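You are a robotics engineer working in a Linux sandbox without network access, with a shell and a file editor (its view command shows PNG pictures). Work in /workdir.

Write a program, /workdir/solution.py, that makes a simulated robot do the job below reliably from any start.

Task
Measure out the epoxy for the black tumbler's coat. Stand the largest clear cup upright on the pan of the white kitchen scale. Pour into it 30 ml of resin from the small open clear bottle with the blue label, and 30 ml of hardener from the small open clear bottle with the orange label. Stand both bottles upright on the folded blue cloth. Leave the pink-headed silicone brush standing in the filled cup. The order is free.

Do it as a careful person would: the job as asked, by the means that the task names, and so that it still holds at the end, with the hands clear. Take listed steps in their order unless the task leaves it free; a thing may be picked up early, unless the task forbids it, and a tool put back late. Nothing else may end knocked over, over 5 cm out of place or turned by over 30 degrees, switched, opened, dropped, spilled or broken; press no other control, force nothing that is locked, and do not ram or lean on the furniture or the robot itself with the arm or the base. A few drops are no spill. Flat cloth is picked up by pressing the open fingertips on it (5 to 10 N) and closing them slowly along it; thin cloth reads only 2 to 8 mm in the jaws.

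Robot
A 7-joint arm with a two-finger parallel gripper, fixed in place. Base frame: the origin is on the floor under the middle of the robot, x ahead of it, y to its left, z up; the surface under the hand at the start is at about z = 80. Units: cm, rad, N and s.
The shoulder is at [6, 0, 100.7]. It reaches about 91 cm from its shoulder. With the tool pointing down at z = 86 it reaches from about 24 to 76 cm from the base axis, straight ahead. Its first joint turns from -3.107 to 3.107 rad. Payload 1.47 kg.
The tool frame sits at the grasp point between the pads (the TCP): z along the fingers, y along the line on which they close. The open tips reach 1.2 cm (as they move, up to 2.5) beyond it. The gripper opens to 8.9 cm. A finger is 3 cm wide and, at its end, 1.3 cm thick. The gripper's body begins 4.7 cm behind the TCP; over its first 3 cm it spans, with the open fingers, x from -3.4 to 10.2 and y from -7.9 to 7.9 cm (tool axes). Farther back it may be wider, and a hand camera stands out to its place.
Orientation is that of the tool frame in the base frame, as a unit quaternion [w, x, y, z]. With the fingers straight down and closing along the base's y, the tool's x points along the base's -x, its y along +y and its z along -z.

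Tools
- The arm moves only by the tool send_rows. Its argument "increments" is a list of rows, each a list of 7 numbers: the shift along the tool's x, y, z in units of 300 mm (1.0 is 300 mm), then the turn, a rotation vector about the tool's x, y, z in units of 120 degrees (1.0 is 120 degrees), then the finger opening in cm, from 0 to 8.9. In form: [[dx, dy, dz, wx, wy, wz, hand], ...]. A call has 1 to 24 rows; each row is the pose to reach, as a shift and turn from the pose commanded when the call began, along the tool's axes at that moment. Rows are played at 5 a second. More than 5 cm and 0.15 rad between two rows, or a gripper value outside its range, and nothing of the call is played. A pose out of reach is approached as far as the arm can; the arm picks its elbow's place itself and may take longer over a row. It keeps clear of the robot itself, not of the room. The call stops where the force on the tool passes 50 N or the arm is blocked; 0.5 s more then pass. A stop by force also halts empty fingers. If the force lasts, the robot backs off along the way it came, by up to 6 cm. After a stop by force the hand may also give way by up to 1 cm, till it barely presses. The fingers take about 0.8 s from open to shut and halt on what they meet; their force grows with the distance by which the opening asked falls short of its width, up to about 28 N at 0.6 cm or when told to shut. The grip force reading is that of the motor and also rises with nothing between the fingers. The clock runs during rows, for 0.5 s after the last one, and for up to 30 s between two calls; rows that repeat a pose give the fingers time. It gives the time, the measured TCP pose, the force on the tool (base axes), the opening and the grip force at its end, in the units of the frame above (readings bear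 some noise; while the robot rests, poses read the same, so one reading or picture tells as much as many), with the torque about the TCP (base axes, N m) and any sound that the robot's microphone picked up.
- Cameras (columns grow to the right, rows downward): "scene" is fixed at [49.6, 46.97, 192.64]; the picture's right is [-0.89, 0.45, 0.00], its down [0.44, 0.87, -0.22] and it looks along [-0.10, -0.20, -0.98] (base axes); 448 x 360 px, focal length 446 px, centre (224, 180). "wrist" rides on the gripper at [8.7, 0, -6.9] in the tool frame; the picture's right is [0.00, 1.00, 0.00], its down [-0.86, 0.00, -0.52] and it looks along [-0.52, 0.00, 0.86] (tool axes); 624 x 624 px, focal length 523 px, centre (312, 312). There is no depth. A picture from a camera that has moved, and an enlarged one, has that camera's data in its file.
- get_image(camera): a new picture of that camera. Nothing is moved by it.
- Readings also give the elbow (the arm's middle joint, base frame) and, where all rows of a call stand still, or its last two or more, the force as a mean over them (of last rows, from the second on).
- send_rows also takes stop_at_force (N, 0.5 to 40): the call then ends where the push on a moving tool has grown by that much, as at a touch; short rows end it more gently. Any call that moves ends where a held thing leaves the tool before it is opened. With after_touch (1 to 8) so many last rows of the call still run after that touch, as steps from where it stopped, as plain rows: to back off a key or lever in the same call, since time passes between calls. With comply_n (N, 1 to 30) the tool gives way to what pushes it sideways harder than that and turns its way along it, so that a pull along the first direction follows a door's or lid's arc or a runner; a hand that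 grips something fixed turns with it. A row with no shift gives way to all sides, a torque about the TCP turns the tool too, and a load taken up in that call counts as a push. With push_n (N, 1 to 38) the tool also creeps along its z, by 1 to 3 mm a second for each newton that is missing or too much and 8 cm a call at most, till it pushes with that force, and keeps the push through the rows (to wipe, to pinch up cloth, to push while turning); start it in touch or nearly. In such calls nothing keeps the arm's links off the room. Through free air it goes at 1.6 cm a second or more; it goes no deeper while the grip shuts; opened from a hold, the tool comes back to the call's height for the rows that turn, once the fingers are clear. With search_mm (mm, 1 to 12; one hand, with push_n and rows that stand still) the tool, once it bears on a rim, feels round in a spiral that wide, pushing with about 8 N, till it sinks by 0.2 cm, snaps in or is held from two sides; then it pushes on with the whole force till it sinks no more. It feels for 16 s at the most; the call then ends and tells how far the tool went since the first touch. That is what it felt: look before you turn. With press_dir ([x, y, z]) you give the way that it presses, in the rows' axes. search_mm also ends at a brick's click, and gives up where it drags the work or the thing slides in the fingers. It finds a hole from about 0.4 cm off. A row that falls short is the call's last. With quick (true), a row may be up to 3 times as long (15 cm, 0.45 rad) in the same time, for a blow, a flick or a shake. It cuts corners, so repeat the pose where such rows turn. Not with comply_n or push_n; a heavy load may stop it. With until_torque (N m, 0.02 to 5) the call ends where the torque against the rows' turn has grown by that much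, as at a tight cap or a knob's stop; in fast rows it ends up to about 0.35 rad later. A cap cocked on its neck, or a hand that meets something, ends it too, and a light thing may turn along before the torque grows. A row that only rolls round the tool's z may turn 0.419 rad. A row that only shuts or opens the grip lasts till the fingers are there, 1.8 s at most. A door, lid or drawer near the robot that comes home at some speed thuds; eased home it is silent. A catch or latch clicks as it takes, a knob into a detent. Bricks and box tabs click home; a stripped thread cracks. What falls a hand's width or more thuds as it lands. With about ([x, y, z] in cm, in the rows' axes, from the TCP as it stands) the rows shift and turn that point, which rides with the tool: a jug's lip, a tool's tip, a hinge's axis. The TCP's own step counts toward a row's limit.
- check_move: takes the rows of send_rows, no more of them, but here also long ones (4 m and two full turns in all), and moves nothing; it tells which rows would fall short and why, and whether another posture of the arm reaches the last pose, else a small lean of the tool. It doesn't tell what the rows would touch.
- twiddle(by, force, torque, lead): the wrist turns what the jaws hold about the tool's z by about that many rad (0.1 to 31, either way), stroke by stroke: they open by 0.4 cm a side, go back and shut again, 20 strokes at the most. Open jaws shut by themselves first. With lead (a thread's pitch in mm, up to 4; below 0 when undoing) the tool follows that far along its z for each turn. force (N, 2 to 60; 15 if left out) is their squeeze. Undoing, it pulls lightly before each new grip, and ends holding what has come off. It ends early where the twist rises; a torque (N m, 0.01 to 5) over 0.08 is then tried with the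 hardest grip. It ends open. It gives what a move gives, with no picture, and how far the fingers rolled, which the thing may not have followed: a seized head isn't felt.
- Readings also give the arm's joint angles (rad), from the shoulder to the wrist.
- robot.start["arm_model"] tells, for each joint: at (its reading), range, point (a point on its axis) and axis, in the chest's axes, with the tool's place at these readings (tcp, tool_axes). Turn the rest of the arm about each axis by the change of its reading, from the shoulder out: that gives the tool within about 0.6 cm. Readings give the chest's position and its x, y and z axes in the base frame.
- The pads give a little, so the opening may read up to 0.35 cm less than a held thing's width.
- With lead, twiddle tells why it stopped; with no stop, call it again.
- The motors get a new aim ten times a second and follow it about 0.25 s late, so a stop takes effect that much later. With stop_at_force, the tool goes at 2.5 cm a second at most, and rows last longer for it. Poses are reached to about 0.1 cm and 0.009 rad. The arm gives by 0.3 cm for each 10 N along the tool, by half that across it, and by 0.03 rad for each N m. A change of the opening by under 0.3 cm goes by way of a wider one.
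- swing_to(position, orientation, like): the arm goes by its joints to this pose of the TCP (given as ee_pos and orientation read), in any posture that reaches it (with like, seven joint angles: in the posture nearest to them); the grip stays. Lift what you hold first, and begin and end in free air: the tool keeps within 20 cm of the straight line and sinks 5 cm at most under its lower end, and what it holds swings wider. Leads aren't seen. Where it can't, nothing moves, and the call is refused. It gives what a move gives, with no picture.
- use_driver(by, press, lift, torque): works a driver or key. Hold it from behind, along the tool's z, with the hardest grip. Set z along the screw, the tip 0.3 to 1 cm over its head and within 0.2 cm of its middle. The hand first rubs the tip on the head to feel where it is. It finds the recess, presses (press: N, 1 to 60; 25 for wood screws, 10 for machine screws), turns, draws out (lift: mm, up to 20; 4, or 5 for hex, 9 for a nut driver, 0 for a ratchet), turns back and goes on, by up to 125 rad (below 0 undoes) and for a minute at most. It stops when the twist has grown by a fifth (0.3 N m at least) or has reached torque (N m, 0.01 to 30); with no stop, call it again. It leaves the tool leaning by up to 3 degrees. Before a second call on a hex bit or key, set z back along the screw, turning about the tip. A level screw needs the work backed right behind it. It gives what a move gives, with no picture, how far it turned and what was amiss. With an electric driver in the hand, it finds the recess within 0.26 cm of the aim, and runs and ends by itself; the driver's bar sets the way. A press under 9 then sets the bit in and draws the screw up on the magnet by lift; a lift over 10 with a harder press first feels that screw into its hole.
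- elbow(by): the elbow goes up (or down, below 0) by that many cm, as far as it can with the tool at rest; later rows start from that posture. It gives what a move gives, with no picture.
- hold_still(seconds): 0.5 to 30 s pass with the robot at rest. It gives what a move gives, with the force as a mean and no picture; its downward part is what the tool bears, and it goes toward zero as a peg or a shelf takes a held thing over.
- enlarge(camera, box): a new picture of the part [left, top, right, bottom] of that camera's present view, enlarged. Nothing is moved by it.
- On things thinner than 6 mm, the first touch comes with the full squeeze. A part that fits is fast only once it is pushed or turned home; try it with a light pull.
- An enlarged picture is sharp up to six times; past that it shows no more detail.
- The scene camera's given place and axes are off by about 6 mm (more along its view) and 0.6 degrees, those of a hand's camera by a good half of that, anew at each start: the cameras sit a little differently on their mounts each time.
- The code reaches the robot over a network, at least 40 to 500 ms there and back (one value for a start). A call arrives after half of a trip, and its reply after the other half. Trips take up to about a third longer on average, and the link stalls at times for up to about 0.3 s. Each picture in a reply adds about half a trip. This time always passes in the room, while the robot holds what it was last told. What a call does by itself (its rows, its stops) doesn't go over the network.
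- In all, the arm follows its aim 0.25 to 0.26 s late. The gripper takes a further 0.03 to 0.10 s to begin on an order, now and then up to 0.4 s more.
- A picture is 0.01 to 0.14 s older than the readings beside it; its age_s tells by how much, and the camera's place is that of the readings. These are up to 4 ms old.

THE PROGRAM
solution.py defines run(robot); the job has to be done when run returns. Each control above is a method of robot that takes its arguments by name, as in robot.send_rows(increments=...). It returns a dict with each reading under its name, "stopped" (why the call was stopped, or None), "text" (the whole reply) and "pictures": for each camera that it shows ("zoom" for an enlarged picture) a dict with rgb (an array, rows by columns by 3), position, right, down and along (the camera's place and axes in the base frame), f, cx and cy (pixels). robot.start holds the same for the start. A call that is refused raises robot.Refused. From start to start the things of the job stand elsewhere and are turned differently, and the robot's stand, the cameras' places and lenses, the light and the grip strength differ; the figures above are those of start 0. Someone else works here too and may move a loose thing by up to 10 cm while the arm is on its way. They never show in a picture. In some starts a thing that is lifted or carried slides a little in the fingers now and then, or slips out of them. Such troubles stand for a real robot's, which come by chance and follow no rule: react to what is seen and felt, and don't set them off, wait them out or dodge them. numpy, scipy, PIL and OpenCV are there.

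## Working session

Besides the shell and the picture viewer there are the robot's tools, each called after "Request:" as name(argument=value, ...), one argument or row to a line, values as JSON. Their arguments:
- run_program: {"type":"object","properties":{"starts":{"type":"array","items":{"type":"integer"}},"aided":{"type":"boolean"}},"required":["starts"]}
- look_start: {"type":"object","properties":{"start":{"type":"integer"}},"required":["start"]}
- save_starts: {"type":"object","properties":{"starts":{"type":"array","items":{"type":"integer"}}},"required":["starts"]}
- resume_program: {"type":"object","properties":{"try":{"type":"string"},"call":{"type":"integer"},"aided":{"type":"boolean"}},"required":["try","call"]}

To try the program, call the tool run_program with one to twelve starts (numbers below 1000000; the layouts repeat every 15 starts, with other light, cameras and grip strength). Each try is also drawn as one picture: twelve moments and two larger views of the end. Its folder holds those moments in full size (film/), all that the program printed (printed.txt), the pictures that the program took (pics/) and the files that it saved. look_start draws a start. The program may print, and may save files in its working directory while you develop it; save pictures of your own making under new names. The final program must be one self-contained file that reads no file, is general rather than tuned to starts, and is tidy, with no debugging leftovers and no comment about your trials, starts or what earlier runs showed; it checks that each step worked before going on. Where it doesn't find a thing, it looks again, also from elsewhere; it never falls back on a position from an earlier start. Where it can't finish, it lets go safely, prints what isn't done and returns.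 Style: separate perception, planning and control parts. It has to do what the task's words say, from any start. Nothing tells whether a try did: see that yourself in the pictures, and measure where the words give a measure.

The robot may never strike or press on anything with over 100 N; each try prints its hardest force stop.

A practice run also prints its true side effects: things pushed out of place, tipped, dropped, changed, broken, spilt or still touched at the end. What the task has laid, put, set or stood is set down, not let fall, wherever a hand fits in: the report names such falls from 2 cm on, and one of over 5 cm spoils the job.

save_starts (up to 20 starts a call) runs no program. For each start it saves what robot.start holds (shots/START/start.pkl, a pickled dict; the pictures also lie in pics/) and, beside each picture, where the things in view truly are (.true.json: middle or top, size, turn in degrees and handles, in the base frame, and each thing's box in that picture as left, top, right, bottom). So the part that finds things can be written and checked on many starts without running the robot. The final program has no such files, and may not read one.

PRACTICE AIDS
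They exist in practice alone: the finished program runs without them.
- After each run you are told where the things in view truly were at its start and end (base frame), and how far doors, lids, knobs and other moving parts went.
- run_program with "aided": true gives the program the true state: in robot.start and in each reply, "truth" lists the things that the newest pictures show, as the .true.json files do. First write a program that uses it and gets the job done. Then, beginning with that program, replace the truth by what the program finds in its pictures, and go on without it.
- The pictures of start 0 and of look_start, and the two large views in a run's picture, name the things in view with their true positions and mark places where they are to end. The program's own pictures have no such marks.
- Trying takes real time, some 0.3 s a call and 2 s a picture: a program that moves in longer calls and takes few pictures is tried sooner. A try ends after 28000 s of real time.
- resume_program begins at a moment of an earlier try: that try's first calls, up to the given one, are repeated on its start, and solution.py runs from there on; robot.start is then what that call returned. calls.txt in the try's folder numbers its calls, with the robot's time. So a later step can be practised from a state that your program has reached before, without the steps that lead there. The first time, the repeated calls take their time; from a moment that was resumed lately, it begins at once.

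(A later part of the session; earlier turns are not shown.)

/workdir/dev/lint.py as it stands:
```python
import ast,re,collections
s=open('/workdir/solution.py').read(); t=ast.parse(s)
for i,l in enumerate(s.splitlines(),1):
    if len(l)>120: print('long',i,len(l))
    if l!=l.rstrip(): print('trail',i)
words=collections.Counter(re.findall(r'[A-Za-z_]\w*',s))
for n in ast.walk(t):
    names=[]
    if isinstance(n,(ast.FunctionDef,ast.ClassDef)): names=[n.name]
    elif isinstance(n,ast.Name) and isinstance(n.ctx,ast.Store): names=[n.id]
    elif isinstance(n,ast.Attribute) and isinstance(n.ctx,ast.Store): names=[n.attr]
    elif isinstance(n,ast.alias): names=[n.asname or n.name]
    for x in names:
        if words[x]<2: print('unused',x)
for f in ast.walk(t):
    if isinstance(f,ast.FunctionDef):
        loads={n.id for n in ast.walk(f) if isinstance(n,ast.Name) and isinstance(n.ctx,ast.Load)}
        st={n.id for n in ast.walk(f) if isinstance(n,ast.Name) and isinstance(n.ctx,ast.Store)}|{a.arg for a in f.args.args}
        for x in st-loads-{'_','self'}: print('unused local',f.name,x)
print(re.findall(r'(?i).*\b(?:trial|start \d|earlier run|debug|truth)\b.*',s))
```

```bash
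cd /workdir; cat dev/src/1_perception.py
```

```text
# ======================================================================================
# Perception
# ======================================================================================

Sighting = namedtuple('Sighting', 'place heading score tilt', defaults=[0.0])
# How a thing sits in the hand: a point of it in the tool frame, and the hand's pitch that has it as it stood.
Hold = namedtuple('Hold', 'point pitch')


def remounted(eye, axes, mount):
    """A camera's place and axes after a shift and a turn on its mount, both in its own axes."""
    return eye + mount[:3] @ axes, turn(mount[3:]).T @ axes


class View:
    """A picture with its camera. Its layers are log ratios, which hardly depend on the light."""

    def __init__(self, picture, mount=np.zeros(6)):
        axes = np.array([picture[k] for k in ('right', 'down', 'along')], float)
        self.eye, self.axes = remounted(np.array(picture['position'], float), axes, mount)
        self.focal = float(picture['f'])
        self.centre = np.array([picture['cx'], picture['cy']], float) - 0.5
        log = np.log(np.asarray(picture['rgb'], np.float32) + 8)
        light = log.mean(2)
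        red, green, blue = np.moveaxis(log - np.median(log[light >= np.percentile(light, 60)], 0), 2, 0)
        self.grey = (red + green + blue) / 3
        self.colours = {'blue': blue - red,
                        'orange': 1.6 * np.minimum(red - green, green - blue + 0.1),
                        'pink': np.minimum(red - green, 2.5 * (blue - green)),
                        'green': green - (red + blue) / 2}
        self.lit = cv2.erode((self.grey > -0.75).astype(np.float32), np.ones((7, 7)))

    def project(self, points):
        local = (np.asarray(points, float) - self.eye) @ self.axes.T
        return self.centre + self.focal * local[..., :2] / np.maximum(local[..., 2:], 1e-3)

    def on_plane(self, pixel, z):
        ray = np.append((np.asarray(pixel, float) - self.centre) / self.focal, 1) @ self.axes
        return self.eye + ray * (z - self.eye[2]) / min(ray[2], -1e-3)

    def sample(self, layer, points, outside=np.nan):
        """The layer's values where a two-dimensional array of points is seen."""
        pixels = np.clip(self.project(points), -9, 9999).astype(np.float32)
        return cv2.remap(layer, pixels[..., 0], pixels[..., 1], cv2.INTER_LINEAR, borderValue=float(outside))

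    def aim(self, z):
        """The point of the plane z that the picture's middle shows."""
        return self.on_plane(self.centre, z)


def flat_grid(centre, half, resolution, heading=np.pi / 2):
    """Points of a level patch as seen from above, with the heading pointing to its top."""
    xs, ys = (np.arange(-round(h * resolution), round(h * resolution) + 1) / resolution
              for h in np.broadcast_to(half, 2))
    return centre + xs[None, :, None] * level(heading - np.pi / 2) - ys[:, None, None] * level(heading)


def polar_grid(centre, radii, count=48):
    angles = np.arange(count) * 2 * np.pi / count
    return centre + np.stack([np.cos(angles), np.sin(angles), 0 * angles], 1)[:, None] * radii[None, :, None]


def ring_kernel(inner, outer, resolution, reach):
    x, y = flat_grid(np.zeros(3), reach, resolution)[..., :2].transpose(2, 0, 1)
    radius = np.hypot(x, y)
    kernel = np.clip(np.minimum(radius - inner if inner else 9, outer - radius) * resolution + 0.5, 0, 1)
    return (kernel / kernel.sum()).astype(np.float32), np.arctan2(y, x)


def peaks(score, least, spacing, count=6):
    """The (row, column) of the highest local maxima."""
    size = 2 * int(spacing) + 1
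    rows, columns = np.nonzero((score >= cv2.dilate(score, np.ones((size, size)))) & (score > least))
    order = np.argsort(-score[rows, columns])[:count]
    return list(zip(rows[order], columns[order]))


def fit_circle(points, guess):
    """Centre, radius and the distances of the points from the circle; strays have little say."""
    def misses(x):
        return np.hypot(*(points[:, :2] - x[:2]).T) - x[2]
    fit = least_squares(misses, [guess[0], guess[1], np.median(misses([guess[0], guess[1], 0]))],
                        loss='cauchy', f_scale=0.04)
    return at_height(fit.x, guess[2]), fit.x[2], np.abs(fit.fun)


def blobs(mask, grid, resolution):
    """The points of each connected patch of a mask, with its area."""
    count, labels, stats, _ = cv2.connectedComponentsWithStats(mask.astype(np.uint8))
    return [(grid[labels == k], stats[k, cv2.CC_STAT_AREA] / resolution ** 2)
            for k in range(1, count) if stats[k, cv2.CC_STAT_AREA] > 2 * resolution ** 2]


def bounding_box(points):
    """Middle, length, width and heading of the length of the smallest rectangle round level points."""
    middle, (a, b), angle = cv2.minAreaRect(points[:, :2].astype(np.float32))
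    return at_height(middle, points[0, 2]), max(a, b), min(a, b), deg(angle) + (np.pi / 2 if b > a else 0)


def find_bottles(view, colour, floor, around, half):
    """Upright bottles, found by the neck ring that has their label's colour."""
    resolution, layer = 8, view.colours[colour]
    grid = flat_grid(at_height(around, floor + RING_HEIGHT), half, resolution)
    patch = np.clip(view.sample(layer, grid, 0), 0, 0.9)
    band, inside, outside = (cv2.filter2D(patch, -1, ring_kernel(a, b, resolution, 2.2)[0])
                             for a, b in ((RING_INNER, RING_OUTER), (0, 0.9), (1.7, 2.1)))
    found = []
    for peak in peaks(band - (inside + outside) / 2, 0.1, resolution):
        centre, radii = grid[peak], np.arange(0.75, 1.9, 0.025)
        for _ in range(2):
            rays = polar_grid(centre, radii)
            profile = np.nan_to_num(view.sample(layer, rays))
            rise = profile - np.maximum(profile[:, :4].mean(1), profile[:, -4:].mean(1))[:, None]
            seen = (rise.max(1) > 0.15) & (profile.max(1) > 0.35)
            if seen.mean() < 0.45:
                break
            weight = np.maximum(rise - 0.4 * rise.max(1, keepdims=True), 0)[seen][..., None]
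            centre, radius, misses = fit_circle((rays[seen] * weight).sum(1) / weight.sum(1), centre)
        else:
            share = np.sum(misses < 0.08) / len(seen)
            if share > 0.42 and abs(radius - (RING_INNER + RING_OUTER) / 2) < 0.13:
                found.append(Sighting(at_height(centre, floor), 0.0, share))
    return found


def circle_score(view, grid, radius, resolution):
    """For each grid point, the share of a circle round it along which the picture has an edge."""
    patch = cv2.GaussianBlur(view.sample(view.grey, grid, 0), (0, 0), 0.8)
    valid = cv2.erode(view.sample(view.lit, grid, 0), np.ones((5, 5)))
    gx, gy = (cv2.Sobel(patch, -1, *order) / 8 for order in ((1, 0), (0, 1)))
    weight = valid / (gx * gx + gy * gy + 0.005 ** 2)
    kernel, angle = ring_kernel(radius - 0.17, radius + 0.17, resolution, radius + 0.4)
    return (cv2.filter2D((gx * gx - gy * gy) * weight, -1, kernel * np.cos(2 * angle).astype(np.float32))
            - cv2.filter2D(2 * gx * gy * weight, -1, kernel * np.sin(2 * angle).astype(np.float32)))


def circle_edges(view, centre, radius, reach):
    """Points across a circle, ray by ray, and how sharply the picture bends at each."""
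    rays = polar_grid(centre, radius + np.arange(-reach - 0.12, reach + 0.13, 0.02), 288)
    profile, lit = (cv2.blur(view.sample(layer, rays, 0), (3, 8))[::8] for layer in (view.grey, view.lit))
    bend = np.abs(profile[:, 6:-6] - (profile[:, :-12] + profile[:, 12:]) / 2)
    bend *= np.minimum(lit[:, :-12], lit[:, 12:]) > 0.99
    return rays[::8, 6:-6], bend


def circle_share(view, centre, radius):
    """The share of a circle along which its edge stands out from what is near it."""
    _, edge = circle_edges(view, centre, radius, 0.9)
    middle = edge.shape[1] // 2
    on = edge[:, middle - 5:middle + 6].max(1)
    off = np.percentile(np.delete(edge, np.s_[middle - 14:middle + 15], 1), 80, axis=1)
    return float(np.mean(on > np.maximum(2.2 * off, 0.006)))


def find_cups(view, shape, floor, around, half, empty=True):
    """Upright clear cups of one size, found by the circles of the rim and, if empty, the floor."""
    resolution = 8
    grid = flat_grid(at_height(around, floor + shape.height), half, resolution)
    rim = circle_score(view, grid, shape.rim, resolution)
    base = circle_score(view, grid - UP * (shape.height - CUP_FLOOR), shape.floor, resolution)
    score = 0.7 * rim + 0.3 * cv2.dilate(base, np.ones((3, 3)))
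    found = []
    for peak in peaks(np.where(rim > 0.15, score, 0).astype(np.float32), 0.17, 2 * resolution):
        rays, edge = circle_edges(view, grid[peak], shape.rim, 0.25)
        points = rays[np.arange(len(rays)), edge.argmax(1)][edge.max(1) > 0.006]
        if len(points) < len(rays) / 2:
            continue
        centre, radius, _ = fit_circle(points, grid[peak])
        top = circle_share(view, centre, radius)
        bottom = circle_share(view, at_height(centre, floor + CUP_FLOOR), shape.floor) if empty else top - 0.25
        if abs(radius - shape.rim) < 0.22 and top > 0.5 and bottom > 0.35:
            found.append(Sighting(at_height(centre, floor), 0.0, (2 * top + bottom) / 3))
    return found


def cup_frame(cup):
    """The middle of the large cup's foot, and the turn that took it from upright to how it is."""
    R, half = turn(level(cup.heading + np.pi / 2) * cup.tilt), LARGE_CUP.height / 2
    middle = max((LARGE_CUP.floor + 0.15) * np.sin(cup.tilt) + half * np.cos(cup.tilt),
                 (LARGE_CUP.rim + 0.07) * np.sin(cup.tilt) - half * np.cos(cup.tilt))
    return Pose(cup.place + middle * UP - half * R[:, 2], R)


def edge_directions(view, blur):
    """Two layers that hold the direction of the picture's edges as a doubled angle, whatever their strength."""
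    gx, gy = (cv2.Sobel(cv2.GaussianBlur(view.grey, (0, 0), 1.2), -1, *order) / 8 for order in ((1, 0), (0, 1)))
    weight = view.lit / (gx * gx + gy * gy + 0.006 ** 2)
    return [cv2.GaussianBlur(layer * weight, (0, 0), blur) for layer in (gy * gy - gx * gx, -2 * gx * gy)]


def lying_score(view, edges, places, heading, tilt):
    """For each place, how well the edges run along the rim, foot and both sides of a cup lying there."""
    foot, R = cup_frame(Sighting(places[:, None], heading, 0.0, tilt))
    side = np.cross(R[:, 2], foot - view.eye)
    side /= np.linalg.norm(side, axis=2, keepdims=True)
    top = np.cross(side, R[:, 2])

    def wall(share, angle):
        radius = LARGE_CUP.floor + 0.05 + share * (LARGE_CUP.rim - LARGE_CUP.floor)
        return foot + share * LARGE_CUP.height * R[:, 2] + radius * (np.cos(angle) * side + np.sin(angle) * top)

    def match(points):
        stroke = np.diff(view.project(points), axis=1)
        double = 2 * np.arctan2(stroke[..., 1], stroke[..., 0])
        first, second = (view.sample(layer, (points[:, 1:] + points[:, :-1]) / 2, 0) for layer in edges)
        return np.mean(first * np.cos(double) + second * np.sin(double), axis=1)

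    around, along = np.linspace(0, 2 * np.pi, 19)[:, None], np.linspace(0, 1, 7)[:, None]
    parts = [match(wall(*part)) for part in ((1, around), (along, 0), (along, np.pi), (0, around))]
    return (np.mean(parts, 0) + np.min(parts[:3], 0)) / 2


def find_lying_cups(view, around, half):
    """The large cup on its side, flat or propped up: the place under its middle, its mouth's heading and its tilt."""
    dots_per_cm = view.focal / np.linalg.norm(around - view.eye)
    grid, turns = flat_grid(around, half, 1.5), list(product(deg(np.arange(0, 360, 12)), deg([72, 85])))
    rough, fair, fine = (edge_directions(view, max(blur * dots_per_cm, 1)) for blur in (0.3, 0.15, 0.04))
    scores = np.array([lying_score(view, rough, grid.reshape(-1, 3), *each) for each in turns], np.float32)
    scores = scores.reshape(-1, *grid.shape[:2])
    found = []
    for peak in peaks(scores.max(0), 0.08, 2, 5):
        heading, tilt = turns[scores.argmax(0)[peak]]
        cup = Sighting(grid[peak], heading, 0.0, tilt)
        for edges, step, pace in ((fair, 0.3, deg(3)), (fair, 0.2, deg(2)), (fine, 0.06, deg(1))):
            places = flat_grid(cup.place, 4 * step, 1 / step).reshape(-1, 3)
            for heading, tilt in product(cup.heading + pace * np.arange(-3, 4), cup.tilt + pace * np.arange(-4, 5, 2)):
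                fits = lying_score(view, edges, places, heading, tilt)
                if fits.max() > cup.score:
                    cup = Sighting(places[fits.argmax()], heading, fits.max(), tilt)
        found.append(cup)
    return [cup for cup in found if cup.score > 0.5]


def within(points, middle, heading, size):
    """Which of the points lie in a level rectangle of this width and length."""
    offsets = (points - middle) @ np.column_stack([level(heading - np.pi / 2), level(heading)])
    return np.all(np.abs(offsets) < np.asarray(size) / 2, axis=-1)


def cloth_pieces(view, around, half):
    """The points and areas of what is in sight of the blue cloth, which things before it may cut up; largest first."""
    resolution = 4
    grid = flat_grid(at_height(around, CLOTH_Z), half, resolution)
    mask = (view.sample(view.colours['blue'], grid, 0) > 0.6).astype(np.uint8)
    pieces = blobs(cv2.morphologyEx(mask, cv2.MORPH_OPEN, np.ones((5, 5))), grid, resolution)
    pieces.sort(key=lambda piece: -piece[1])
    return pieces if pieces and pieces[0][1] > 45 else []


def find_cloths(view, around, half):
    """The folded cloth; the score is the share of it that the parts in sight span."""
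    pieces = cloth_pieces(view, around, half)
    near = [points for points, area in pieces if area > 8 and apart(points.mean(0), pieces[0][0].mean(0)) < 13]
    for points in (np.vstack(near), near[0]) if near else ():
        middle, length, _, heading = bounding_box(points)
        if length < CLOTH_SIDE + 3:
            span = cv2.contourArea(cv2.convexHull(points[:, :2].astype(np.float32)))
            return [Sighting(middle, heading, span / CLOTH_SIDE ** 2)]
    return []


def shows_cloth_moved(view, cloth):
    """Whether a good piece of the cloth is seen outside its known outline."""
    return any(area * np.mean(~within(points, cloth.place, cloth.heading, CLOTH_SIDE + 3)) > 15
               for points, area in cloth_pieces(view, cloth.place, 22)[:1])


def find_brushes(view, floor, around, half):
    """The lying brush: the place of its tip, and the heading from the handle to the tip."""
    resolution = 10
    grid = flat_grid(at_height(around, floor + BRUSH_AXIS + 0.2), half, resolution)
    found = []
    for points, area in blobs(view.sample(view.colours['pink'], grid, 0) > 0.3, grid, resolution):
        middle, length, width, axis = bounding_box(points)
        if abs(length - HEAD_LENGTH) > 0.8 or not 0.9 < width < HEAD_WIDTH + 0.6 or area < 0.7 * length * width:
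            continue
        ridges = []
        for heading in np.add.outer([axis, axis + np.pi], deg(np.arange(-9, 9.1, 0.5))).ravel():
            strip = flat_grid(at_height(middle, floor + BRUSH_AXIS) - 7.5 * level(heading), (1, 5), 10, heading)
            across = np.nan_to_num(view.sample(view.grey, strip))
            ridge = across[:, 8:13].mean(1) - (across[:, 3:6].min(1) + across[:, 15:18].min(1)) / 2
            ridges.append((float(np.clip(ridge, -0.3, 0.3).mean()), heading))
        score, heading = max(ridges)
        if score > 0.06:
            found.append(Sighting(at_height(middle + level(heading) * HEAD_LENGTH / 2, floor), heading, score))
    return found


def display_greenness(view, button, heading):
    """How much greener the display would be than its frame, if the scale had this heading."""
    display = at_height(button, PAN_Z) - BUTTON_OFFSET * level(heading - np.pi / 2)
    half = np.array(DISPLAY_SIZE) / 2
    inner, outer = (view.sample(view.colours['green'], flat_grid(display, size, 8, heading), 0).mean()
                    for size in (half, half + 0.5))
    return (inner - outer) / (1 - np.prod(half) / np.prod(half + 0.5))


def find_scales(view, around, half):
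    """The scale: the middle of its pan, and the heading from the display to the pan."""
    resolution = 6
    grid = flat_grid(at_height(around, BUTTON_Z), half, resolution)
    patch = np.clip(view.sample(view.grey, grid, -1), -1, 0.3)
    disc, halo = (cv2.filter2D(patch, -1, ring_kernel(a, b, resolution, 1.7)[0]) for a, b in ((0, 0.85), (1.1, 1.5)))
    found = []
    for peak in peaks(halo - disc, 0.3, resolution, 10):
        rays = polar_grid(grid[peak], np.arange(0.6, 1.3, 0.02))
        slope = np.diff(cv2.blur(np.nan_to_num(view.sample(view.grey, rays)), (5, 1)), axis=1)
        button, radius, misses = fit_circle(rays[np.arange(len(rays)), slope.argmax(1)], grid[peak])
        if abs(radius - BUTTON_RADIUS) > 0.15 or np.mean(misses < 0.1) < 0.7:
            continue
        greenness = partial(display_greenness, view, button)
        heading = max(deg(np.arange(0, 360, 5)), key=greenness)
        heading = max(heading + deg(np.arange(-4, 4.1, 0.5)), key=greenness)
        pan = button - BUTTON_OFFSET * level(heading - np.pi / 2) + PAN_OFFSET * level(heading)
        scale = Sighting(at_height(pan, PAN_Z), heading, 0.0)
        likeness = display_text(view, scale)[1] if 0.02 < greenness(heading) < 0.15 else 0.0
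        if likeness > 0.55:
            found.append(scale._replace(score=likeness))
    return found


def button_of(scale):
    return at_height(display_of(scale) + BUTTON_OFFSET * level(scale.heading - np.pi / 2), BUTTON_Z)


def display_of(scale):
    return scale.place - PAN_OFFSET * level(scale.heading)


def fit_mount(looks):
    """The camera's error on its mount, from (view, scale) pairs that should all show the scale in one place."""
    def misses(x):
        rows = [x[:3] / 0.25, x[3:6] / deg(0.35)]
        for view, scale in looks:
            eye, axes = remounted(view.eye, view.axes, x[:6])
            marks = np.array([button_of(scale), display_of(scale)])
            rays = (marks - view.eye) @ view.axes.T @ axes
            button, display = eye + rays * (marks[:, 2:] - eye[2]) / rays[:, 2:]
            rows += [(button[:2] - x[6:8]) / 0.025, [np.cross(level(x[8]), button - display)[2] / 0.04]]
        return np.concatenate(rows)
    scale = looks[0][1]
    fit = least_squares(misses, [0, 0, 0, 0, 0, 0, *button_of(scale)[:2], scale.heading - np.pi / 2])
    return fit.x[:6] if np.abs(fit.fun[6:]).max() < 5 else None
```

```bash
cd /workdir; cat dev/src/2_reading.py; cat dev/log.py | head -80; cat dev/build.py
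```

```text
# The display's type face: 22 rows of 16 dots, in a cell of 1.2 by 1.65 cm.
GLYPHS = {
    '0': '000007e01ff03ff83c7c3c3c783c783e783e781e781e781e781e783e783e783c3c3c3c7c3ff81ff00fe00000',
    '1': '000003e00fe01fe03fe039e021e001e001e001e001e001e001e001e001e001e001e001e03ffe3ffe3ffe0000',
    '2': '000007e01ff83ffc3e3c7c3e381e003e003c007c00f801f003e007c00f801f003e003c007ffe7ffe7ffe0000',
    '3': '000007e01ff83ffc7c7c783c383c003c003c01f803f003f003fc003c001e001e781e7c3e7ffc3ffc1ff00180',
    '4': '000000f800f801f803f803f807f80f780e781e783c7838787878707cffffffff7fff00780078007800380000',
    '5': '00003ffc3ffc3ffc3c003c003c003c003ff03ffc3ffc7c3e001e001e001e001e781e7c3e3ffc1ff80ff00000',
    '6': '000003e00ff81ffc3e3c3c1c3c00780078407bf87ffc7f7c7c3e781e781e781e3c1e3c3e1ffc1ffc07f00080',
    '7': '00007ffe7ffe7ffe003e003c0038007800f000f001e001e003c003c007c0078007800f800f800f000f000000',
    '8': '000007f01ffc3ffc3c3e3c1e3c1e3c1e3e3c1ffc0ff81ffc3e3e3c1e781f781f7c1f7c1e3e7e1ffc0ff80000',
    '9': '00000fe01ff03ff87c7c783c783e781e781e783e7c3e3ffe3ffe0fde001e001c183c7c7c3ff81ff00fe00000',
    'g': '0f8e1ffe3ffe3c3e7c1e781e781e781e781e781e781e7c1e3e3e3ffe1fde031e001e181e3c3e3ffc1ff803e0',
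}
DOT, GLYPH_PITCH, TEXT_RESOLUTION, TEXT_HALF = 0.075, 1.22, 20, np.array([2.8, 1.1])


def without_shading(patch):
    return patch - cv2.GaussianBlur(patch, (0, 0), 0.25 * TEXT_RESOLUTION)


@lru_cache(maxsize=None)
def text_template(grams):
    """The display's text for this weight, dark on light, with its shading removed."""
    digits = str(grams)
    size = 0.927 if len(digits) > 2 else 1.0
    left = -(len(digits) + 0.62) * GLYPH_PITCH / 2
    cells = [(digit, left + k * GLYPH_PITCH, -0.24) for k, digit in enumerate(digits)]
    cells.append(('g', left + (len(digits) + 0.5) * GLYPH_PITCH, 0.18))
    x, y = flat_grid(np.zeros(3), TEXT_HALF, TEXT_RESOLUTION)[..., :2].astype(np.float32).transpose(2, 0, 1)
    ink = np.zeros_like(x)
    for glyph, across, down in cells:
        dots = np.unpackbits(np.frombuffer(bytes.fromhex(GLYPHS[glyph]), np.uint8)).reshape(22, 16)
        ink += cv2.remap(dots.astype(np.float32), (x / size - across) / DOT + 7.5,
                         (-y / size - down) / DOT + 10.5, cv2.INTER_LINEAR)
    return without_shading(-cv2.GaussianBlur(ink, (0, 0), 0.9))


def display_text(view, scale):
    """The weight whose text is most like the display's, that likeness, and its lead over similar texts."""
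    grid = flat_grid(display_of(scale), TEXT_HALF + 0.8, TEXT_RESOLUTION, scale.heading)
    patch = without_shading(cv2.GaussianBlur(view.sample(view.grey, grid, 0), (0, 0), 0.6))
    limit = np.percentile(np.abs(patch), 96)
    patch = np.clip(patch, -limit, limit)
    matches = [cv2.minMaxLoc(cv2.matchTemplate(patch, text_template(grams), cv2.TM_CCOEFF_NORMED))[1::2]
               for grams in range(200)]
    best, *rivals = sorted(range(200), key=lambda grams: -matches[grams][0])[:12]
    likeness, (column, row) = matches[best]
    template = text_template(best)
    text = patch[row:row + template.shape[0], column:column + template.shape[1]]
    gain = max(np.sum(text * template) / np.sum(template ** 2), 1e-6)
    differences = [template - text_template(rival) for rival in rivals]
    lead = min(1 + 2 * np.sum((text / gain - template) * each) / np.sum(each ** 2) for each in differences)
    return best, likeness, lead


def read_display(view, scale):
    """The grams that the scale shows, or None where the text is not clear enough."""
    grams, likeness, lead = display_text(view, scale)
    return grams if likeness > 0.75 and lead > 0.35 else None


def slant_of(ring):
    """The pitch of a held bottle whose axis runs through the TCP and this middle of its neck ring."""
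    return np.arctan2(-ring[2], ring[0])


def fit_ring(eye, rays):
    """Centre and pitch of the neck ring whose outline the rays graze, and the share of them that do."""
    def misses(x, pitch):
        axis = np.array([np.cos(pitch), 0, -np.sin(pitch)])
        offsets = [eye - edge for edge in x[:3] + np.outer(RING_EDGES, axis)]
        outer, bottom, top = (np.linalg.norm(offset - rays * (offset @ axis / (rays @ axis))[:, None], axis=1)
                              for offset in offsets)
        return np.maximum(outer - RING_OUTER, LIP_RADIUS - np.maximum(bottom, top))
    middle = rays.mean(0)
    guess = eye + middle * RING_OUTER / np.percentile(np.linalg.norm(rays - middle, axis=1), 75)
    rough = least_squares(lambda x: misses(x, slant_of(x)), guess, loss='soft_l1', f_scale=0.03).x
    fit = least_squares(lambda x: misses(x, x[3]) - x[4], [*rough, slant_of(rough), 0], loss='cauchy', f_scale=0.02)
    return fit.x[:3], fit.x[3], np.mean(np.abs(fit.fun) < 0.025)


def held_bottle(view, colour, hand):
    """How a bottle sits in the hand, or None. Its neck ring is a cone, so the ring's hole shifts as it tilts."""
    layer = cv2.GaussianBlur(view.colours[colour], (0, 0), 1.2)
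    strongest = cv2.dilate(cv2.GaussianBlur(layer, (0, 0), 2), np.ones((21, 21)))
    mask = layer > np.maximum(0.45 * strongest, 0.2)
    _, labels, stats, _ = cv2.connectedComponentsWithStats(mask.astype(np.uint8))
    for k in np.nonzero(stats[1:, cv2.CC_STAT_AREA] > 3500)[0] + 1:
        outlines = cv2.findContours((labels == k).astype(np.uint8), cv2.RETR_LIST, cv2.CHAIN_APPROX_NONE)[0]
        pixels = np.vstack(outlines)[::4, 0]
        pixels = pixels[np.all((pixels > 1) & (pixels < np.array(labels.shape[::-1]) - 2), 1)]
        if len(pixels) > 120:
            rays = np.column_stack([(pixels - view.centre) / view.focal, np.ones(len(pixels))]) @ view.axes
            centre, pitch, share = fit_ring((view.eye - hand.p) @ hand.R, rays @ hand.R)
            if share > 0.7 and 0 < centre[0] < 7 and abs(centre[1]) < 0.9 and abs(pitch - slant_of(centre)) < deg(11):
                return Hold(centre * [1, 0, 1], pitch)
    return None


def held_head(view, hand):
    """The rear end of a held brush's head in the tool frame, judged by its width, or None."""
    count, labels, stats, _ = cv2.connectedComponentsWithStats((view.colours['pink'] > 0.3).astype(np.uint8))
    if count < 2 or stats[1:, cv2.CC_STAT_AREA].max() < 1500:
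        return None
    mask = labels == 1 + stats[1:, cv2.CC_STAT_AREA].argmax()
    rear = np.nonzero(mask.sum(1) > 15)[0].max()
    width = mask[max(0, rear - 70):rear].sum(1).max()
    pixel = np.array([np.nonzero(mask[rear])[0].mean(), rear])
    ray = np.append((pixel - view.centre) / view.focal, 1) @ view.axes
    head = (view.eye + ray * view.focal * HEAD_WIDTH / width - hand.p) @ hand.R
    return head if abs(head[1]) < 2 and np.linalg.norm(head) < 14 else None


def shows_pink(view, place, radius):
    """Whether a piece of the brush's head is seen within a level circle."""
    spots = flat_grid(place, radius, 10)
    inside = np.linalg.norm(spots - place, axis=2) < radius
    return np.sum(inside & (view.sample(view.colours['pink'], spots, 0) > 0.15)) > 60


class World:
    """Where the things were last seen."""

    def __init__(self):
        self.things = {}
        self.lost = set()
        self.small_cups = []
        self.cup_may_lie = False
        self.mount = np.zeros(6)
        self.scene_mount = np.zeros(6)

    def lies_on(self, name, place, margin=0.0):
        """Whether a place is on the scale or the cloth, at least the margin inside its outline."""
        if name not in self.things:
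            return False
        middle, heading = self.things[name][:2]
        size = (CLOTH_SIDE, CLOTH_SIDE)
        if name == 'scale':
            middle, size = middle - SCALE_OFFSET * level(heading), SCALE_SIZE
        return bool(within(place, middle, heading, np.array(size) - 2 * margin))

    def floor_at(self, place):
        return PAN_Z if self.lies_on('scale', place) else CLOTH_Z if self.lies_on('cloth', place) else TABLE_Z

    def on_any_floor(self, find):
        """What a finder shows on the table, the pan and the cloth."""
        return [one for floor in (TABLE_Z, PAN_Z, CLOTH_Z) for one in find(floor) if self.floor_at(one.place) == floor]

    def sightings(self, view, name):
        around = view.aim(TABLE_Z + 6)
        half = min(35.0, 0.9 * np.linalg.norm(around - view.eye))
        if name == 'scale':
            return find_scales(view, around, half)
        if name == 'cloth':
            return find_cloths(view, around, half + 5)
        if name == 'brush':
            return self.on_any_floor(lambda floor: find_brushes(view, floor, around, half))
        if name in LABELS:
            return self.on_any_floor(lambda floor: find_bottles(view, LABELS[name], floor, around, half))
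        found = self.on_any_floor(lambda floor: find_cups(view, LARGE_CUP, floor, around, half, floor != PAN_Z))
        if not found and self.cup_may_lie:
            found = find_lying_cups(view, at_height(around, TABLE_Z), min(half, 18))
            for base in self.things.keys() & {'scale', 'cloth'}:
                found += find_lying_cups(view, self.things[base].place, 5)
        return found

    def believes(self, name, sighting):
        """A sighting far from a thing's last place counts only if it is the better one or the thing is lost."""
        known = self.things.get(name)
        return (known is None or name in self.lost or apart(sighting.place, known.place) < 15
                or sighting.score > known.score)

    def update(self, view, names):
        """Look for these things in a view; gives the names of those that it shows whole."""
        seen = set()
        for name in names:
            believed = [one for one in self.sightings(view, name) if self.believes(name, one)]
            best = max(believed, key=lambda one: one.score, default=None)
            if best is None:
                continue
            if name != 'cloth' or best.score > 0.8:
                seen.add(name)
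            if name in seen or name in self.lost:
                self.things[name] = best
            if name == 'cup':
                self.cup_may_lie = best.tilt > 0
        self.lost -= seen
        return seen

    def align_scene(self, view):
        """Shift the fixed camera so that it shows the cloth where the hand's camera does."""
        cloth = self.things['cloth']
        for seen in find_cloths(view, cloth.place, 22):
            if seen.score > 0.88 and apart(seen.place, cloth.place) < 3.5:
                self.scene_mount[:3] = view.axes @ (cloth.place - seen.place)

    def note_small_cups(self, view):
        for cup in find_cups(view, SMALL_CUP, TABLE_Z, view.aim(TABLE_Z + 6), 30):
            others = [self.things[name].place for name in ('cup', *LABELS) if name in self.things]
            if cup.score > 0.6 and all(apart(cup.place, other) > 5 for other in others):
                self.small_cups = [old for old in self.small_cups if apart(old, cup.place) > 4] + [cup.place]

    def obstacles(self, but):
        """Upright cylinders (place, radius, top) round the tall things other than the named one."""
        found = [(place, SMALL_CUP.rim, TABLE_Z + SMALL_CUP.height) for place in self.small_cups]
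        for name, (place, *_) in self.things.items():
            if name == 'cup' and name != but:
                found.append((place, LARGE_CUP.rim, place[2] + LARGE_CUP.height))
            elif name in LABELS and name != but:
                found.append((place, BOTTLE_RADIUS, place[2] + SHOULDER_HEIGHT))
                found.append((place, RING_OUTER, place[2] + BOTTLE_HEIGHT))
        return found
# ---- dev logging (never in the final file)
import time as _time, json as _json, traceback as _tb
np.set_printoptions(precision=2,suppress=True,linewidth=200)
_LOG=open('log.txt','w'); _TN={'cup':'large mixing cup','resin':'fast resin bottle','hardener':'fast hardener bottle','cloth':'folded cleaning cloth','scale':'kitchen scale pan','brush':'silicone brush'}
_truth={}; _n=[0]
def L(*a): print(*a,file=_LOG,flush=True)
class _Robot:
    def __init__(s,r): s._r=r; s.start=r.start; s.Refused=r.Refused
    def __getattr__(s,k):
        f=getattr(s._r,k)
        def g(**kw):
            _n[0]+=1
            try: r=f(**kw)
            except s.Refused as e: L(f'  #{_n[0]} {k} REFUSED',e); raise
            t=r.get('truth')
            if t:
                if isinstance(t,dict): t=t.get('things',t)
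                for x in t:
                    o=_truth.get(x['name']); c=lambda y: np.array(y.get('centre',y.get('top')),float)
                    if o and x['name'] in (*_TN.values(),'kitchen scale') and np.linalg.norm(c(o)-c(x))>0.6: L('    TRUE',x['name'],c(o),'->',c(x),x.get('yaw'),x.get('tilt'))
                    _truth[x['name']]=x
            if k in('send_rows','swing_to','hold_still','elbow'):
                L(f"  #{_n[0]} {k[:5]} n={len(kw.get('increments',[]))} t={r['time_s']} p={r['ee_pos']} o={r['opening']} F={r['wrist_force']} q={np.array(r['joint angles'])}",r['stopped'] or '',r.get('sound') or '',*[f'SHORT {v}' for kk,v in r.items() if kk.startswith('out of reach')],'ELB',r.get('elbow',[0,0,0])[2])
            elif k=='check_move' and r.get('would fall short'): L(f'  #{_n[0]} check',str(r.get('would fall short'))[:200])
            elif k=='get_image': L(f'  #{_n[0]} image',kw['camera'])
            return r
        return g
_hb=held_bottle
def held_bottle(v,c,h):
    r=_hb(v,c,h); L('    ring',r and (r.point,round(np.degrees(r.pitch),1))); return r
def _wrap(cls,name,show=True):
    f=getattr(cls,name)
    def g(self,*a,**k):
        L('>',name,*[x for x in a if isinstance(x,(str,int,float))])
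        r=f(self,*a,**k)
        if show and r is not None: L('<',name,r if not isinstance(r,Approach) else (r.pose.p,round(np.degrees(swerve_of(r.pose))),round(r.cost,2)))
        return r
    setattr(cls,name,g)
for _m in 'calibrate weigh choose take lift set_down make_safe cup_is_on_pan move_cup bottle_is_on_cloth take_bottle come_to_cup read_tilted stand_on_cloth brush_is_in_cup brush_hold move_brush search drift doubt'.split():
    if hasattr(Job,_m): _wrap(Job,_m)
_upd=World.update
def _update(self,view,names):
    t0=_time.process_time(); seen=_upd(self,view,names); o=[]
    for n in seen:
        s=self.things[n]; x=_truth.get(_TN[n]); e=''
        if x:
            c=np.array(x.get('centre',x.get('top')),float)
            if n=='brush': c=c+7.75*level(deg(x['yaw']+90))
            e=f' err={apart(c,s.place):.2f}'
        o.append(f'{n} {s.place} s={s.score:.2f}{e}')
    L('    saw',' | '.join(o),'' if len(names)>2 else f'(of {names})',f'{_time.process_time()-t0:.1f}s'); return seen
World.update=_update
_fm=fit_mount
def fit_mount(looks):
    m=_fm(looks); L('MOUNT',len(looks),m is not None and (m[:3],np.degrees(m[3:]))); return m
_learn=Dose.learn
def _l(self,tilt,shown):
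    _learn(self,tilt,shown); L(f'POUR tilt={tilt:.1f} shown={shown} poured={self.poured} onset={self.onset:.1f} unseen={self.unseen:.1f}')
Dose.learn=_l
_run=run
def run(robot):
    try: _run(_Robot(robot))
    except Exception: L(_tb.format_exc()); print(_tb.format_exc()[-700:])
import sys,glob
s=''.join(open(f).read() for f in sorted(glob.glob('/workdir/dev/src/[0-9]_*.py')))
for extra in sys.argv[1:]: s+='\n\n'+open(f'/workdir/dev/{extra}.py').read()
open('/workdir/solution.py','w').write(s)
compile(s,'solution.py','exec'); print(len(s.splitlines()),'lines')
```

```bash
cd /workdir; for r in 024_start65 024_start68 019_start48 034_start96 024_start67 013_start40 039_start309; do echo == $r; cat runs/$r/printed.txt | cut -c1-160 | head -8; [ -f runs/$r/log.txt ] && grep -B4 -A6 "held thing left" runs/$r/log.txt | cut -c1-170 | head -14; done; sed -n 1,60p dev/kin.py
```

```text
== 024_start65
Setback: stopped in row 6: the held thing left the tool; the commanded pose is now the measured one
Setback: the cup is not to be seen
Setback: the cup is not to be seen
Poured: 0 g of resin, 0 g of hardener
Not done: stand the cup on the scale; pour the resin and stand its bottle on the cloth; pour the hardener and stand its bottle on the cloth; stand the brush in 
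> lift
    TRUE large mixing cup [73.8 -5.5 84.6] -> [73.8 -5.5 86.4] 6.0 1
  #45 send_ n=2 t=95.2 p=[73.15, -9.2, 90.43] o=0.99 F=[-0.6, 0.0, -1.0] q=[-0.18  0.5   0.03  1.71  0.21  0.52 -0.23]  
    TRUE large mixing cup [73.8 -5.5 86.4] -> [ 72.9 -14.8  83.8] -27.0 85
  #46 send_ n=6 t=97.9 p=[73.04, -9.2, 104.98] o=0.01 F=[-0.1, -0.5, 0.3] q=[-0.17  0.37 -0.    1.48  0.15  0.87 -0.15] stopped in row 6: the held thing left the tool; th
> make_safe
    TRUE large mixing cup [ 72.9 -14.8  83.8] -> [ 74.1 -15.3  83.8] -29.0 85
  #47 hold_ n=0 t=99.3 p=[73.04, -9.19, 104.96] o=0.01 F=[0.3, -0.2, 0.2] q=[-0.17  0.37 -0.    1.48  0.15  0.87 -0.15]  
  #48 send_ n=2 t=101.1 p=[73.04, -9.19, 104.96] o=4.0 F=[-0.1, -0.1, 0.0] q=[-0.17  0.37 -0.    1.48  0.15  0.87 -0.15]  
  #49 send_ n=4 t=102.8 p=[72.98, -9.25, 111.97] o=4.0 F=[-0.4, -0.9, -0.1] q=[-0.17  0.38 -0.01  1.26  0.14  1.08 -0.12]  
> cup_is_on_pan
== 024_start68
Setback: the cloth is not where it was
Setback: stopped in row 7: the held thing left the tool; the commanded pose is now the measured one
Setback: the arm finds no way with the hardener
Setback: the arm finds no way with the hardener
Setback: the arm finds no way with the hardener
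Setback: the arm finds no way with the hardener
Setback: the arm finds no way with the hardener
Poured: 31 g of resin, 30 g of hardener
> lift
    TRUE fast hardener bottle [48.9 19.9 86.9] -> [48.9 19.9 88.8] -36.0 0
  #184 send_ n=2 t=287.8 p=[48.86, 19.89, 89.34] o=5.11 F=[0.0, 0.2, -0.5] q=[ 0.89  0.08 -0.8   2.46  1.53  1.   -2.39]  
    TRUE fast hardener bottle [48.9 19.9 88.8] -> [49.  20.  86.9] -28.0 0
  #185 send_ n=7 t=289.7 p=[49.02, 19.8, 100.77] o=0.0 F=[0.3, 0.2, -1.3] q=[ 0.89 -0.28 -0.74  2.42  1.16  0.83 -1.97] stopped in row 7: the held thing left the tool; th
> make_safe
  #186 hold_ n=0 t=290.8 p=[48.92, 19.88, 100.66] o=0.0 F=[1.0, 0.3, 0.2] q=[ 0.89 -0.28 -0.74  2.43  1.16  0.83 -1.97]  
  #187 send_ n=2 t=292.5 p=[48.92, 19.88, 100.66] o=7.57 F=[-0.1, -0.1, 1.2] q=[ 0.89 -0.28 -0.74  2.43  1.16  0.83 -1.97]  
  #188 send_ n=5 t=294.1 p=[46.97, 12.32, 105.15] o=7.57 F=[-0.6, 0.9, -0.6] q=[ 0.71 -0.46 -0.75  2.43  0.88  0.98 -1.82]  
  #189 swing n=0 t=297.6 p=[19.39, 53.31, 112.0] o=7.57 F=[0.1, -0.4, -0.8] q=[ 1.24 -0.15  0.08  1.98  0.02  0.78 -0.01]  
  #190 send_ n=2 t=299.0 p=[19.38, 53.31, 112.0] o=8.86 F=[0.1, -0.4, 0.1] q=[ 1.24 -0.15  0.08  1.98  0.02  0.78 -0.01]  
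== 019_start48
Setback: stopped in row 7: the held thing left the tool; the commanded pose is now the measured one
Setback: the hardener is not to be seen
Setback: the hardener is not to be seen
Setback: the hardener is not to be seen
Setback: the hardener is not to be seen
Setback: the hardener is not to be seen
Setback: the hardener is not to be seen
Setback: the brush is not in the fingers
> lift
    TRUE fast resin bottle [39.1 52.3 86.9] -> [39.  52.4 88.8] 12.0 0
  #82 send_ n=2 t=133.9 p=[38.85, 52.39, 89.47] o=5.17 F=[-0.3, -0.1, -2.1] q=[ 0.92  0.45  0.38  1.95 -1.58  1.02  2.22]  
    TRUE fast resin bottle [39.  52.4 88.8] -> [39.1 53.6 86.9] 40.0 0
  #83 send_ n=7 t=137.0 p=[38.84, 52.46, 104.99] o=0.0 F=[0.1, 0.0, -0.3] q=[ 0.87  0.21  0.43  1.87 -1.31  1.03  1.86] stopped in row 7: the held thing left the tool; th
> make_safe
  #84 hold_ n=0 t=138.2 p=[38.84, 52.46, 105.0] o=0.0 F=[-0.1, 0.1, 0.0] q=[ 0.87  0.21  0.43  1.87 -1.31  1.03  1.86]  
  #85 send_ n=2 t=140.0 p=[38.84, 52.46, 105.0] o=7.52 F=[-0.3, 0.9, 0.0] q=[ 0.87  0.21  0.43  1.87 -1.31  1.03  1.86]  
  #86 send_ n=5 t=141.7 p=[31.08, 51.49, 109.57] o=7.52 F=[-0.1, -0.7, 0.4] q=[ 0.94  0.07  0.51  1.9  -1.18  1.18  1.81]  
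  #87 swing n=0 t=144.7 p=[18.66, 52.97, 112.04] o=7.52 F=[-0.5, -0.7, -0.7] q=[ 1.3  -0.17  0.04  2.    0.01  0.78 -0.  ]  
  #88 send_ n=2 t=146.0 p=[18.68, 52.97, 112.04] o=8.89 F=[0.8, -0.4, -0.7] q=[ 1.3  -0.17  0.04  2.    0.01  0.78 -0.  ]  
== 034_start96
Setback: stopped in row 7: the held thing left the tool; the commanded pose is now the measured one
Setback: the resin is not to be seen
Setback: the resin is not to be seen
Setback: stopped in row 8: the held thing left the tool; the commanded pose is now the measured one
Poured: 0 g of resin, 30 g of hardener
Not done: pour the resin and stand its bottle on the cloth
> lift
    TRUE fast resin bottle [22.  35.5 86.9] -> [22.  35.5 88.9] 171.0 0
  #82 send_ n=2 t=135.1 p=[21.95, 35.45, 89.47] o=5.11 F=[0.0, -0.8, -2.0] q=[ 1.74 -0.19 -0.14  2.72 -1.46  1.03  2.43]  
    TRUE fast resin bottle [22.  35.5 88.9] -> [31.3 38.1 82.6] -72.0 90
  #83 send_ n=7 t=137.8 p=[21.94, 35.43, 105.05] o=0.03 F=[-0.3, 0.7, -0.1] q=[ 1.81 -0.56 -0.14  2.6  -1.22  1.24  1.94] stopped in row 7: the held thing left the tool; 
> make_safe
  #84 hold_ n=0 t=138.9 p=[21.94, 35.43, 105.04] o=0.03 F=[-0.7, 0.0, 1.1] q=[ 1.81 -0.56 -0.14  2.6  -1.22  1.24  1.94]  
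  #85 send_ n=2 t=140.4 p=[21.94, 35.43, 105.04] o=7.55 F=[0.6, -0.9, 0.2] q=[ 1.81 -0.56 -0.14  2.6  -1.22  1.24  1.94]  
  #86 send_ n=5 t=142.7 p=[14.44, 33.31, 109.53] o=7.55 F=[0.2, 0.1, -0.4] q=[ 2.44 -0.64 -0.34  2.48 -1.16  1.74  2.02]  
  #87 swing n=0 t=146.2 p=[11.22, 43.84, 112.0] o=7.55 F=[0.8, 0.7, -0.3] q=[ 0.7  -0.65  0.57  2.28  0.54  0.93 -0.4 ]  
  #88 elbow n=0 t=147.4 p=[11.15, 43.76, 111.99] o=7.55 F=[0.4, 0.5, -0.7] q=[ 1.09 -0.56  0.29  2.3   0.25  0.84 -0.19]  
--
  #300 send_ n=2 t=567.3 p=[58.11, -7.27, 84.79] o=1.13 F=[-0.4, -0.2, 0.8] q=[-0.61  0.27  0.41  2.16  0.29  0.58 -1.25]  
    TRUE silicone brush [60.8 -4.5 82.5] -> [ 65.7   0.5 102.8] -44.0 89
== 024_start67
Setback: stopped in row 7: the held thing left the tool; the commanded pose is now the measured one
Poured: 32 g of resin, 30 g of hardener
Done.
> lift
    TRUE fast resin bottle [21.8 42.8 86.9] -> [21.8 42.9 88.9] -21.0 0
  #81 send_ n=2 t=144.7 p=[21.76, 42.91, 89.5] o=5.07 F=[-0.1, -0.2, -2.1] q=[ 0.69  0.02  0.88  2.51 -1.51  0.97  2.4 ]  
    TRUE fast resin bottle [21.8 42.9 88.9] -> [21.8 42.9 86.9] -26.0 0
  #82 send_ n=7 t=146.8 p=[21.7, 42.79, 100.79] o=0.0 F=[0.6, -1.1, 1.0] q=[ 0.76 -0.36  0.75  2.49 -1.11  0.79  1.96] stopped in row 7: the held thing left the tool; the
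> make_safe
  #83 hold_ n=0 t=148.1 p=[21.75, 42.72, 100.67] o=0.0 F=[0.4, 0.8, 0.5] q=[ 0.75 -0.36  0.75  2.49 -1.11  0.79  1.96]  
  #84 send_ n=2 t=149.9 p=[21.76, 42.72, 100.68] o=7.59 F=[1.0, 0.0, 0.5] q=[ 0.75 -0.36  0.75  2.49 -1.11  0.79  1.96]  
  #85 send_ n=5 t=151.7 p=[14.39, 40.13, 105.03] o=7.59 F=[0.5, -0.4, 0.3] q=[ 0.99 -0.53  0.73  2.48 -0.85  0.97  1.81]  
  #86 swing n=0 t=155.5 p=[15.26, 52.41, 112.04] o=7.65 F=[1.3, -0.6, -1.3] q=[ 1.34 -0.21  0.05  2.04  0.02  0.78 -0.01]  
  #87 send_ n=2 t=156.9 p=[15.13, 52.38, 112.04] o=8.87 F=[0.6, 0.3, 0.1] q=[ 1.34 -0.21  0.05  2.04  0.02  0.78 -0.01]  
== 013_start40
Setback: stopped in row 7: the held thing left the tool; the commanded pose is now the measured one
Setback: the scale cannot be read
Poured: 30 g of resin, 53 g of hardener
Done.
> bottle_hold
< bottle_hold Hold(point=array([ 4.21,  0.  , -2.4 ]), pitch=np.float64(0.5235987755982988))
> lift
  #138 send_ n=2 t=235.7 p=[53.56, 11.46, 89.36] o=5.13 F=[-0.3, -0.1, -2.0] q=[ 1.6  -1.15 -1.73  2.52 -0.45  0.19 -1.07]  
  #139 send_ n=7 t=237.8 p=[53.66, 11.33, 102.99] o=0.01 F=[-0.6, -0.8, 0.1] q=[ 1.46 -1.09 -1.34  2.44 -0.33  0.43 -0.9 ] stopped in row 7: the held thing left the tool;
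> make_safe
  #140 hold_ n=0 t=239.0 p=[53.65, 11.32, 102.88] o=0.01 F=[-0.1, -0.2, -0.3] q=[ 1.46 -1.09 -1.34  2.44 -0.33  0.44 -0.9 ]  
  #141 send_ n=2 t=240.6 p=[53.65, 11.32, 102.88] o=7.65 F=[0.5, -1.0, -1.3] q=[ 1.46 -1.09 -1.34  2.44 -0.33  0.44 -0.9 ]  
  #142 send_ n=5 t=242.2 p=[50.04, 4.42, 107.3] o=7.65 F=[-0.3, -0.3, 0.6] q=[ 1.22 -1.2  -1.18  2.42 -0.29  0.71 -0.92]  
  #143 swing n=0 t=245.2 p=[16.48, 50.27, 112.01] o=7.65 F=[-0.4, -0.5, 0.4] q=[ 1.37 -0.28 -0.01  2.1   0.    0.78 -0.  ]  
  #144 send_ n=2 t=247.2 p=[16.4, 50.3, 112.04] o=8.85 F=[-0.1, 0.7, -0.3] q=[ 1.37 -0.28 -0.    2.1   0.    0.78  0.  ]  
== 039_start309
Setback: stopped in row 7: the held thing left the tool; the commanded pose is now the measured one
Poured: 32 g of resin, 30 g of hardener
Done.
import numpy as np
from scipy.spatial.transform import Rotation as Rot
class Kin:
    def __init__(s,start):
        m=start['arm_model']; A=np.array(start['chest axes'],float).T; o=np.array(start['chest position'],float)
        s.at=np.array(m['at']); s.rng=np.array(m['range'])
        s.pt=np.array(m['point'])@A.T+o; s.ax=np.array(m['axis'])@A.T; s.ax/=np.linalg.norm(s.ax,axis=1)[:,None]
        s.tcp=A@np.array(m['tcp'])+o; s.Rt=A@np.array(m['tool_axes']).T
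        s.K=[np.array([[0,-a[2],a[1]],[a[2],0,-a[0]],[-a[1],a[0],0]]) for a in s.ax]
    def fk(s,q):
        R=np.eye(3); t=np.zeros(3); P=[];Ax=[]
        for i in range(7):
            P.append(R@s.pt[i]+t); Ax.append(R@s.ax[i])
            d=q[i]-s.at[i]; Ri=np.eye(3)+np.sin(d)*s.K[i]+(1-np.cos(d))*s.K[i]@s.K[i]
            t=t+R@(s.pt[i]-Ri@s.pt[i]); R=R@Ri
        return R@s.tcp+t,R@s.Rt,np.array(P),np.array(Ax)
    def ik(s,p,R,q,n=60,w=0.3):
        q=np.array(q,float)
        for i in range(n):
            pp,RR,P,Ax=s.fk(q)
            e=np.r_[(p-pp)/30,Rot.from_matrix(R@RR.T).as_rotvec()]
            J=np.vstack([np.cross(Ax,pp-P).T/30,Ax.T])
            Ji=J.T@np.linalg.inv(J@J.T+1e-3*np.eye(6))
            g=np.zeros(7); g[2]=-w*q[2]
            dq=Ji@e+(np.eye(7)-Ji@J)@g*(i<n-8)
            dq*=min(1,0.4/max(abs(dq).max(),1e-9))
            q=np.clip(q+dq,s.rng[:,0],s.rng[:,1])
        return q,np.linalg.norm(e)
```

```bash
cd /workdir; grep -A3 "> drift cup" runs/045_start{1,9,12,14,306}/log.txt | grep -E "saw" | cut -c1-140 | awk -F/ '{print $2,$3}' | tail -22; python3 dev/build.py; python3 dev/lint.py; md5sum solution.py; rm -rf dev/src_b; cp -r dev/src dev/src_b; cp solution.py dev/final_b.py
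```

```text
045_start1 log.txt-    saw cup [70.43 16.27 80.  ] s=0.83 err=0.14 (of ('cup',)) 0.4s
045_start1 log.txt-    saw cup [70.45 16.29 80.  ] s=0.78 err=0.12 (of ('cup',)) 0.3s
045_start1 log.txt-    saw cup [46.52 32.7  81.8 ] s=0.56 err=0.10 (of ('cup',)) 0.9s
045_start9 log.txt-    saw cup [72.02 24.62 80.  ] s=0.81 err=0.03 (of ('cup',)) 0.9s
045_start9 log.txt-    saw cup [72.09 24.61 80.  ] s=0.75 err=0.09 (of ('cup',)) 0.4s
045_start9 log.txt-    saw cup [72.06 24.61 80.  ] s=0.79 err=0.06 (of ('cup',)) 0.2s
045_start9 log.txt-    saw cup [50.21 35.73 81.8 ] s=0.61 err=0.03 (of ('cup',)) 1.0s
045_start12 log.txt-    saw cup [47.82 24.28 80.  ] s=0.88 err=0.08 (of ('cup',)) 0.9s
045_start12 log.txt-    saw cup [47.84 24.3  80.  ] s=0.84 err=0.06 (of ('cup',)) 0.4s
045_start12 log.txt-    saw cup [47.82 24.28 80.  ] s=0.81 err=0.08 (of ('cup',)) 0.3s
045_start12 log.txt-    saw cup [35.77 36.83 81.8 ] s=0.56 err=0.05 (of ('cup',)) 0.8s
045_start14 log.txt-    saw cup [61.09 25.18 80.  ] s=0.81 err=0.16 (of ('cup',)) 0.7s
045_start14 log.txt-    saw cup [61.15 25.15 80.  ] s=0.81 err=0.21 (of ('cup',)) 0.5s
045_start14 log.txt-    saw cup [61.15 25.2  80.  ] s=0.81 err=0.18 (of ('cup',)) 0.3s
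045_start14 log.txt-    saw cup [39.49 39.28 81.8 ] s=0.64 err=0.10 (of ('cup',)) 0.8s
045_start306 log.txt-    saw cup [60.35 16.1  80.  ] s=0.86 err=0.05 (of ('cup',)) 0.7s
045_start306 log.txt-    saw cup [60.37 16.1  80.  ] s=0.81 err=0.07 (of ('cup',)) 0.4s
045_start306 log.txt-    saw cup [66.08 14.36 80.  ] s=0.73 err=0.16 (of ('cup',)) 0.3s
045_start306 log.txt-    saw cup [66.31 14.26 80.  ] s=0.83 err=0.06 (of ('cup',)) 0.8s
045_start306 log.txt-    saw cup [66.32 14.24 80.  ] s=0.83 err=0.04 (of ('cup',)) 0.4s
045_start306 log.txt-    saw cup [66.33 14.21 80.  ] s=0.77 err=0.03 (of ('cup',)) 0.3s
045_start306 log.txt-    saw cup [42.96 29.09 81.8 ] s=0.67 err=0.06 (of ('cup',)) 0.8s
1530 lines
[]
a99827d0928c691c205d43468a7f3175  solution.py
```

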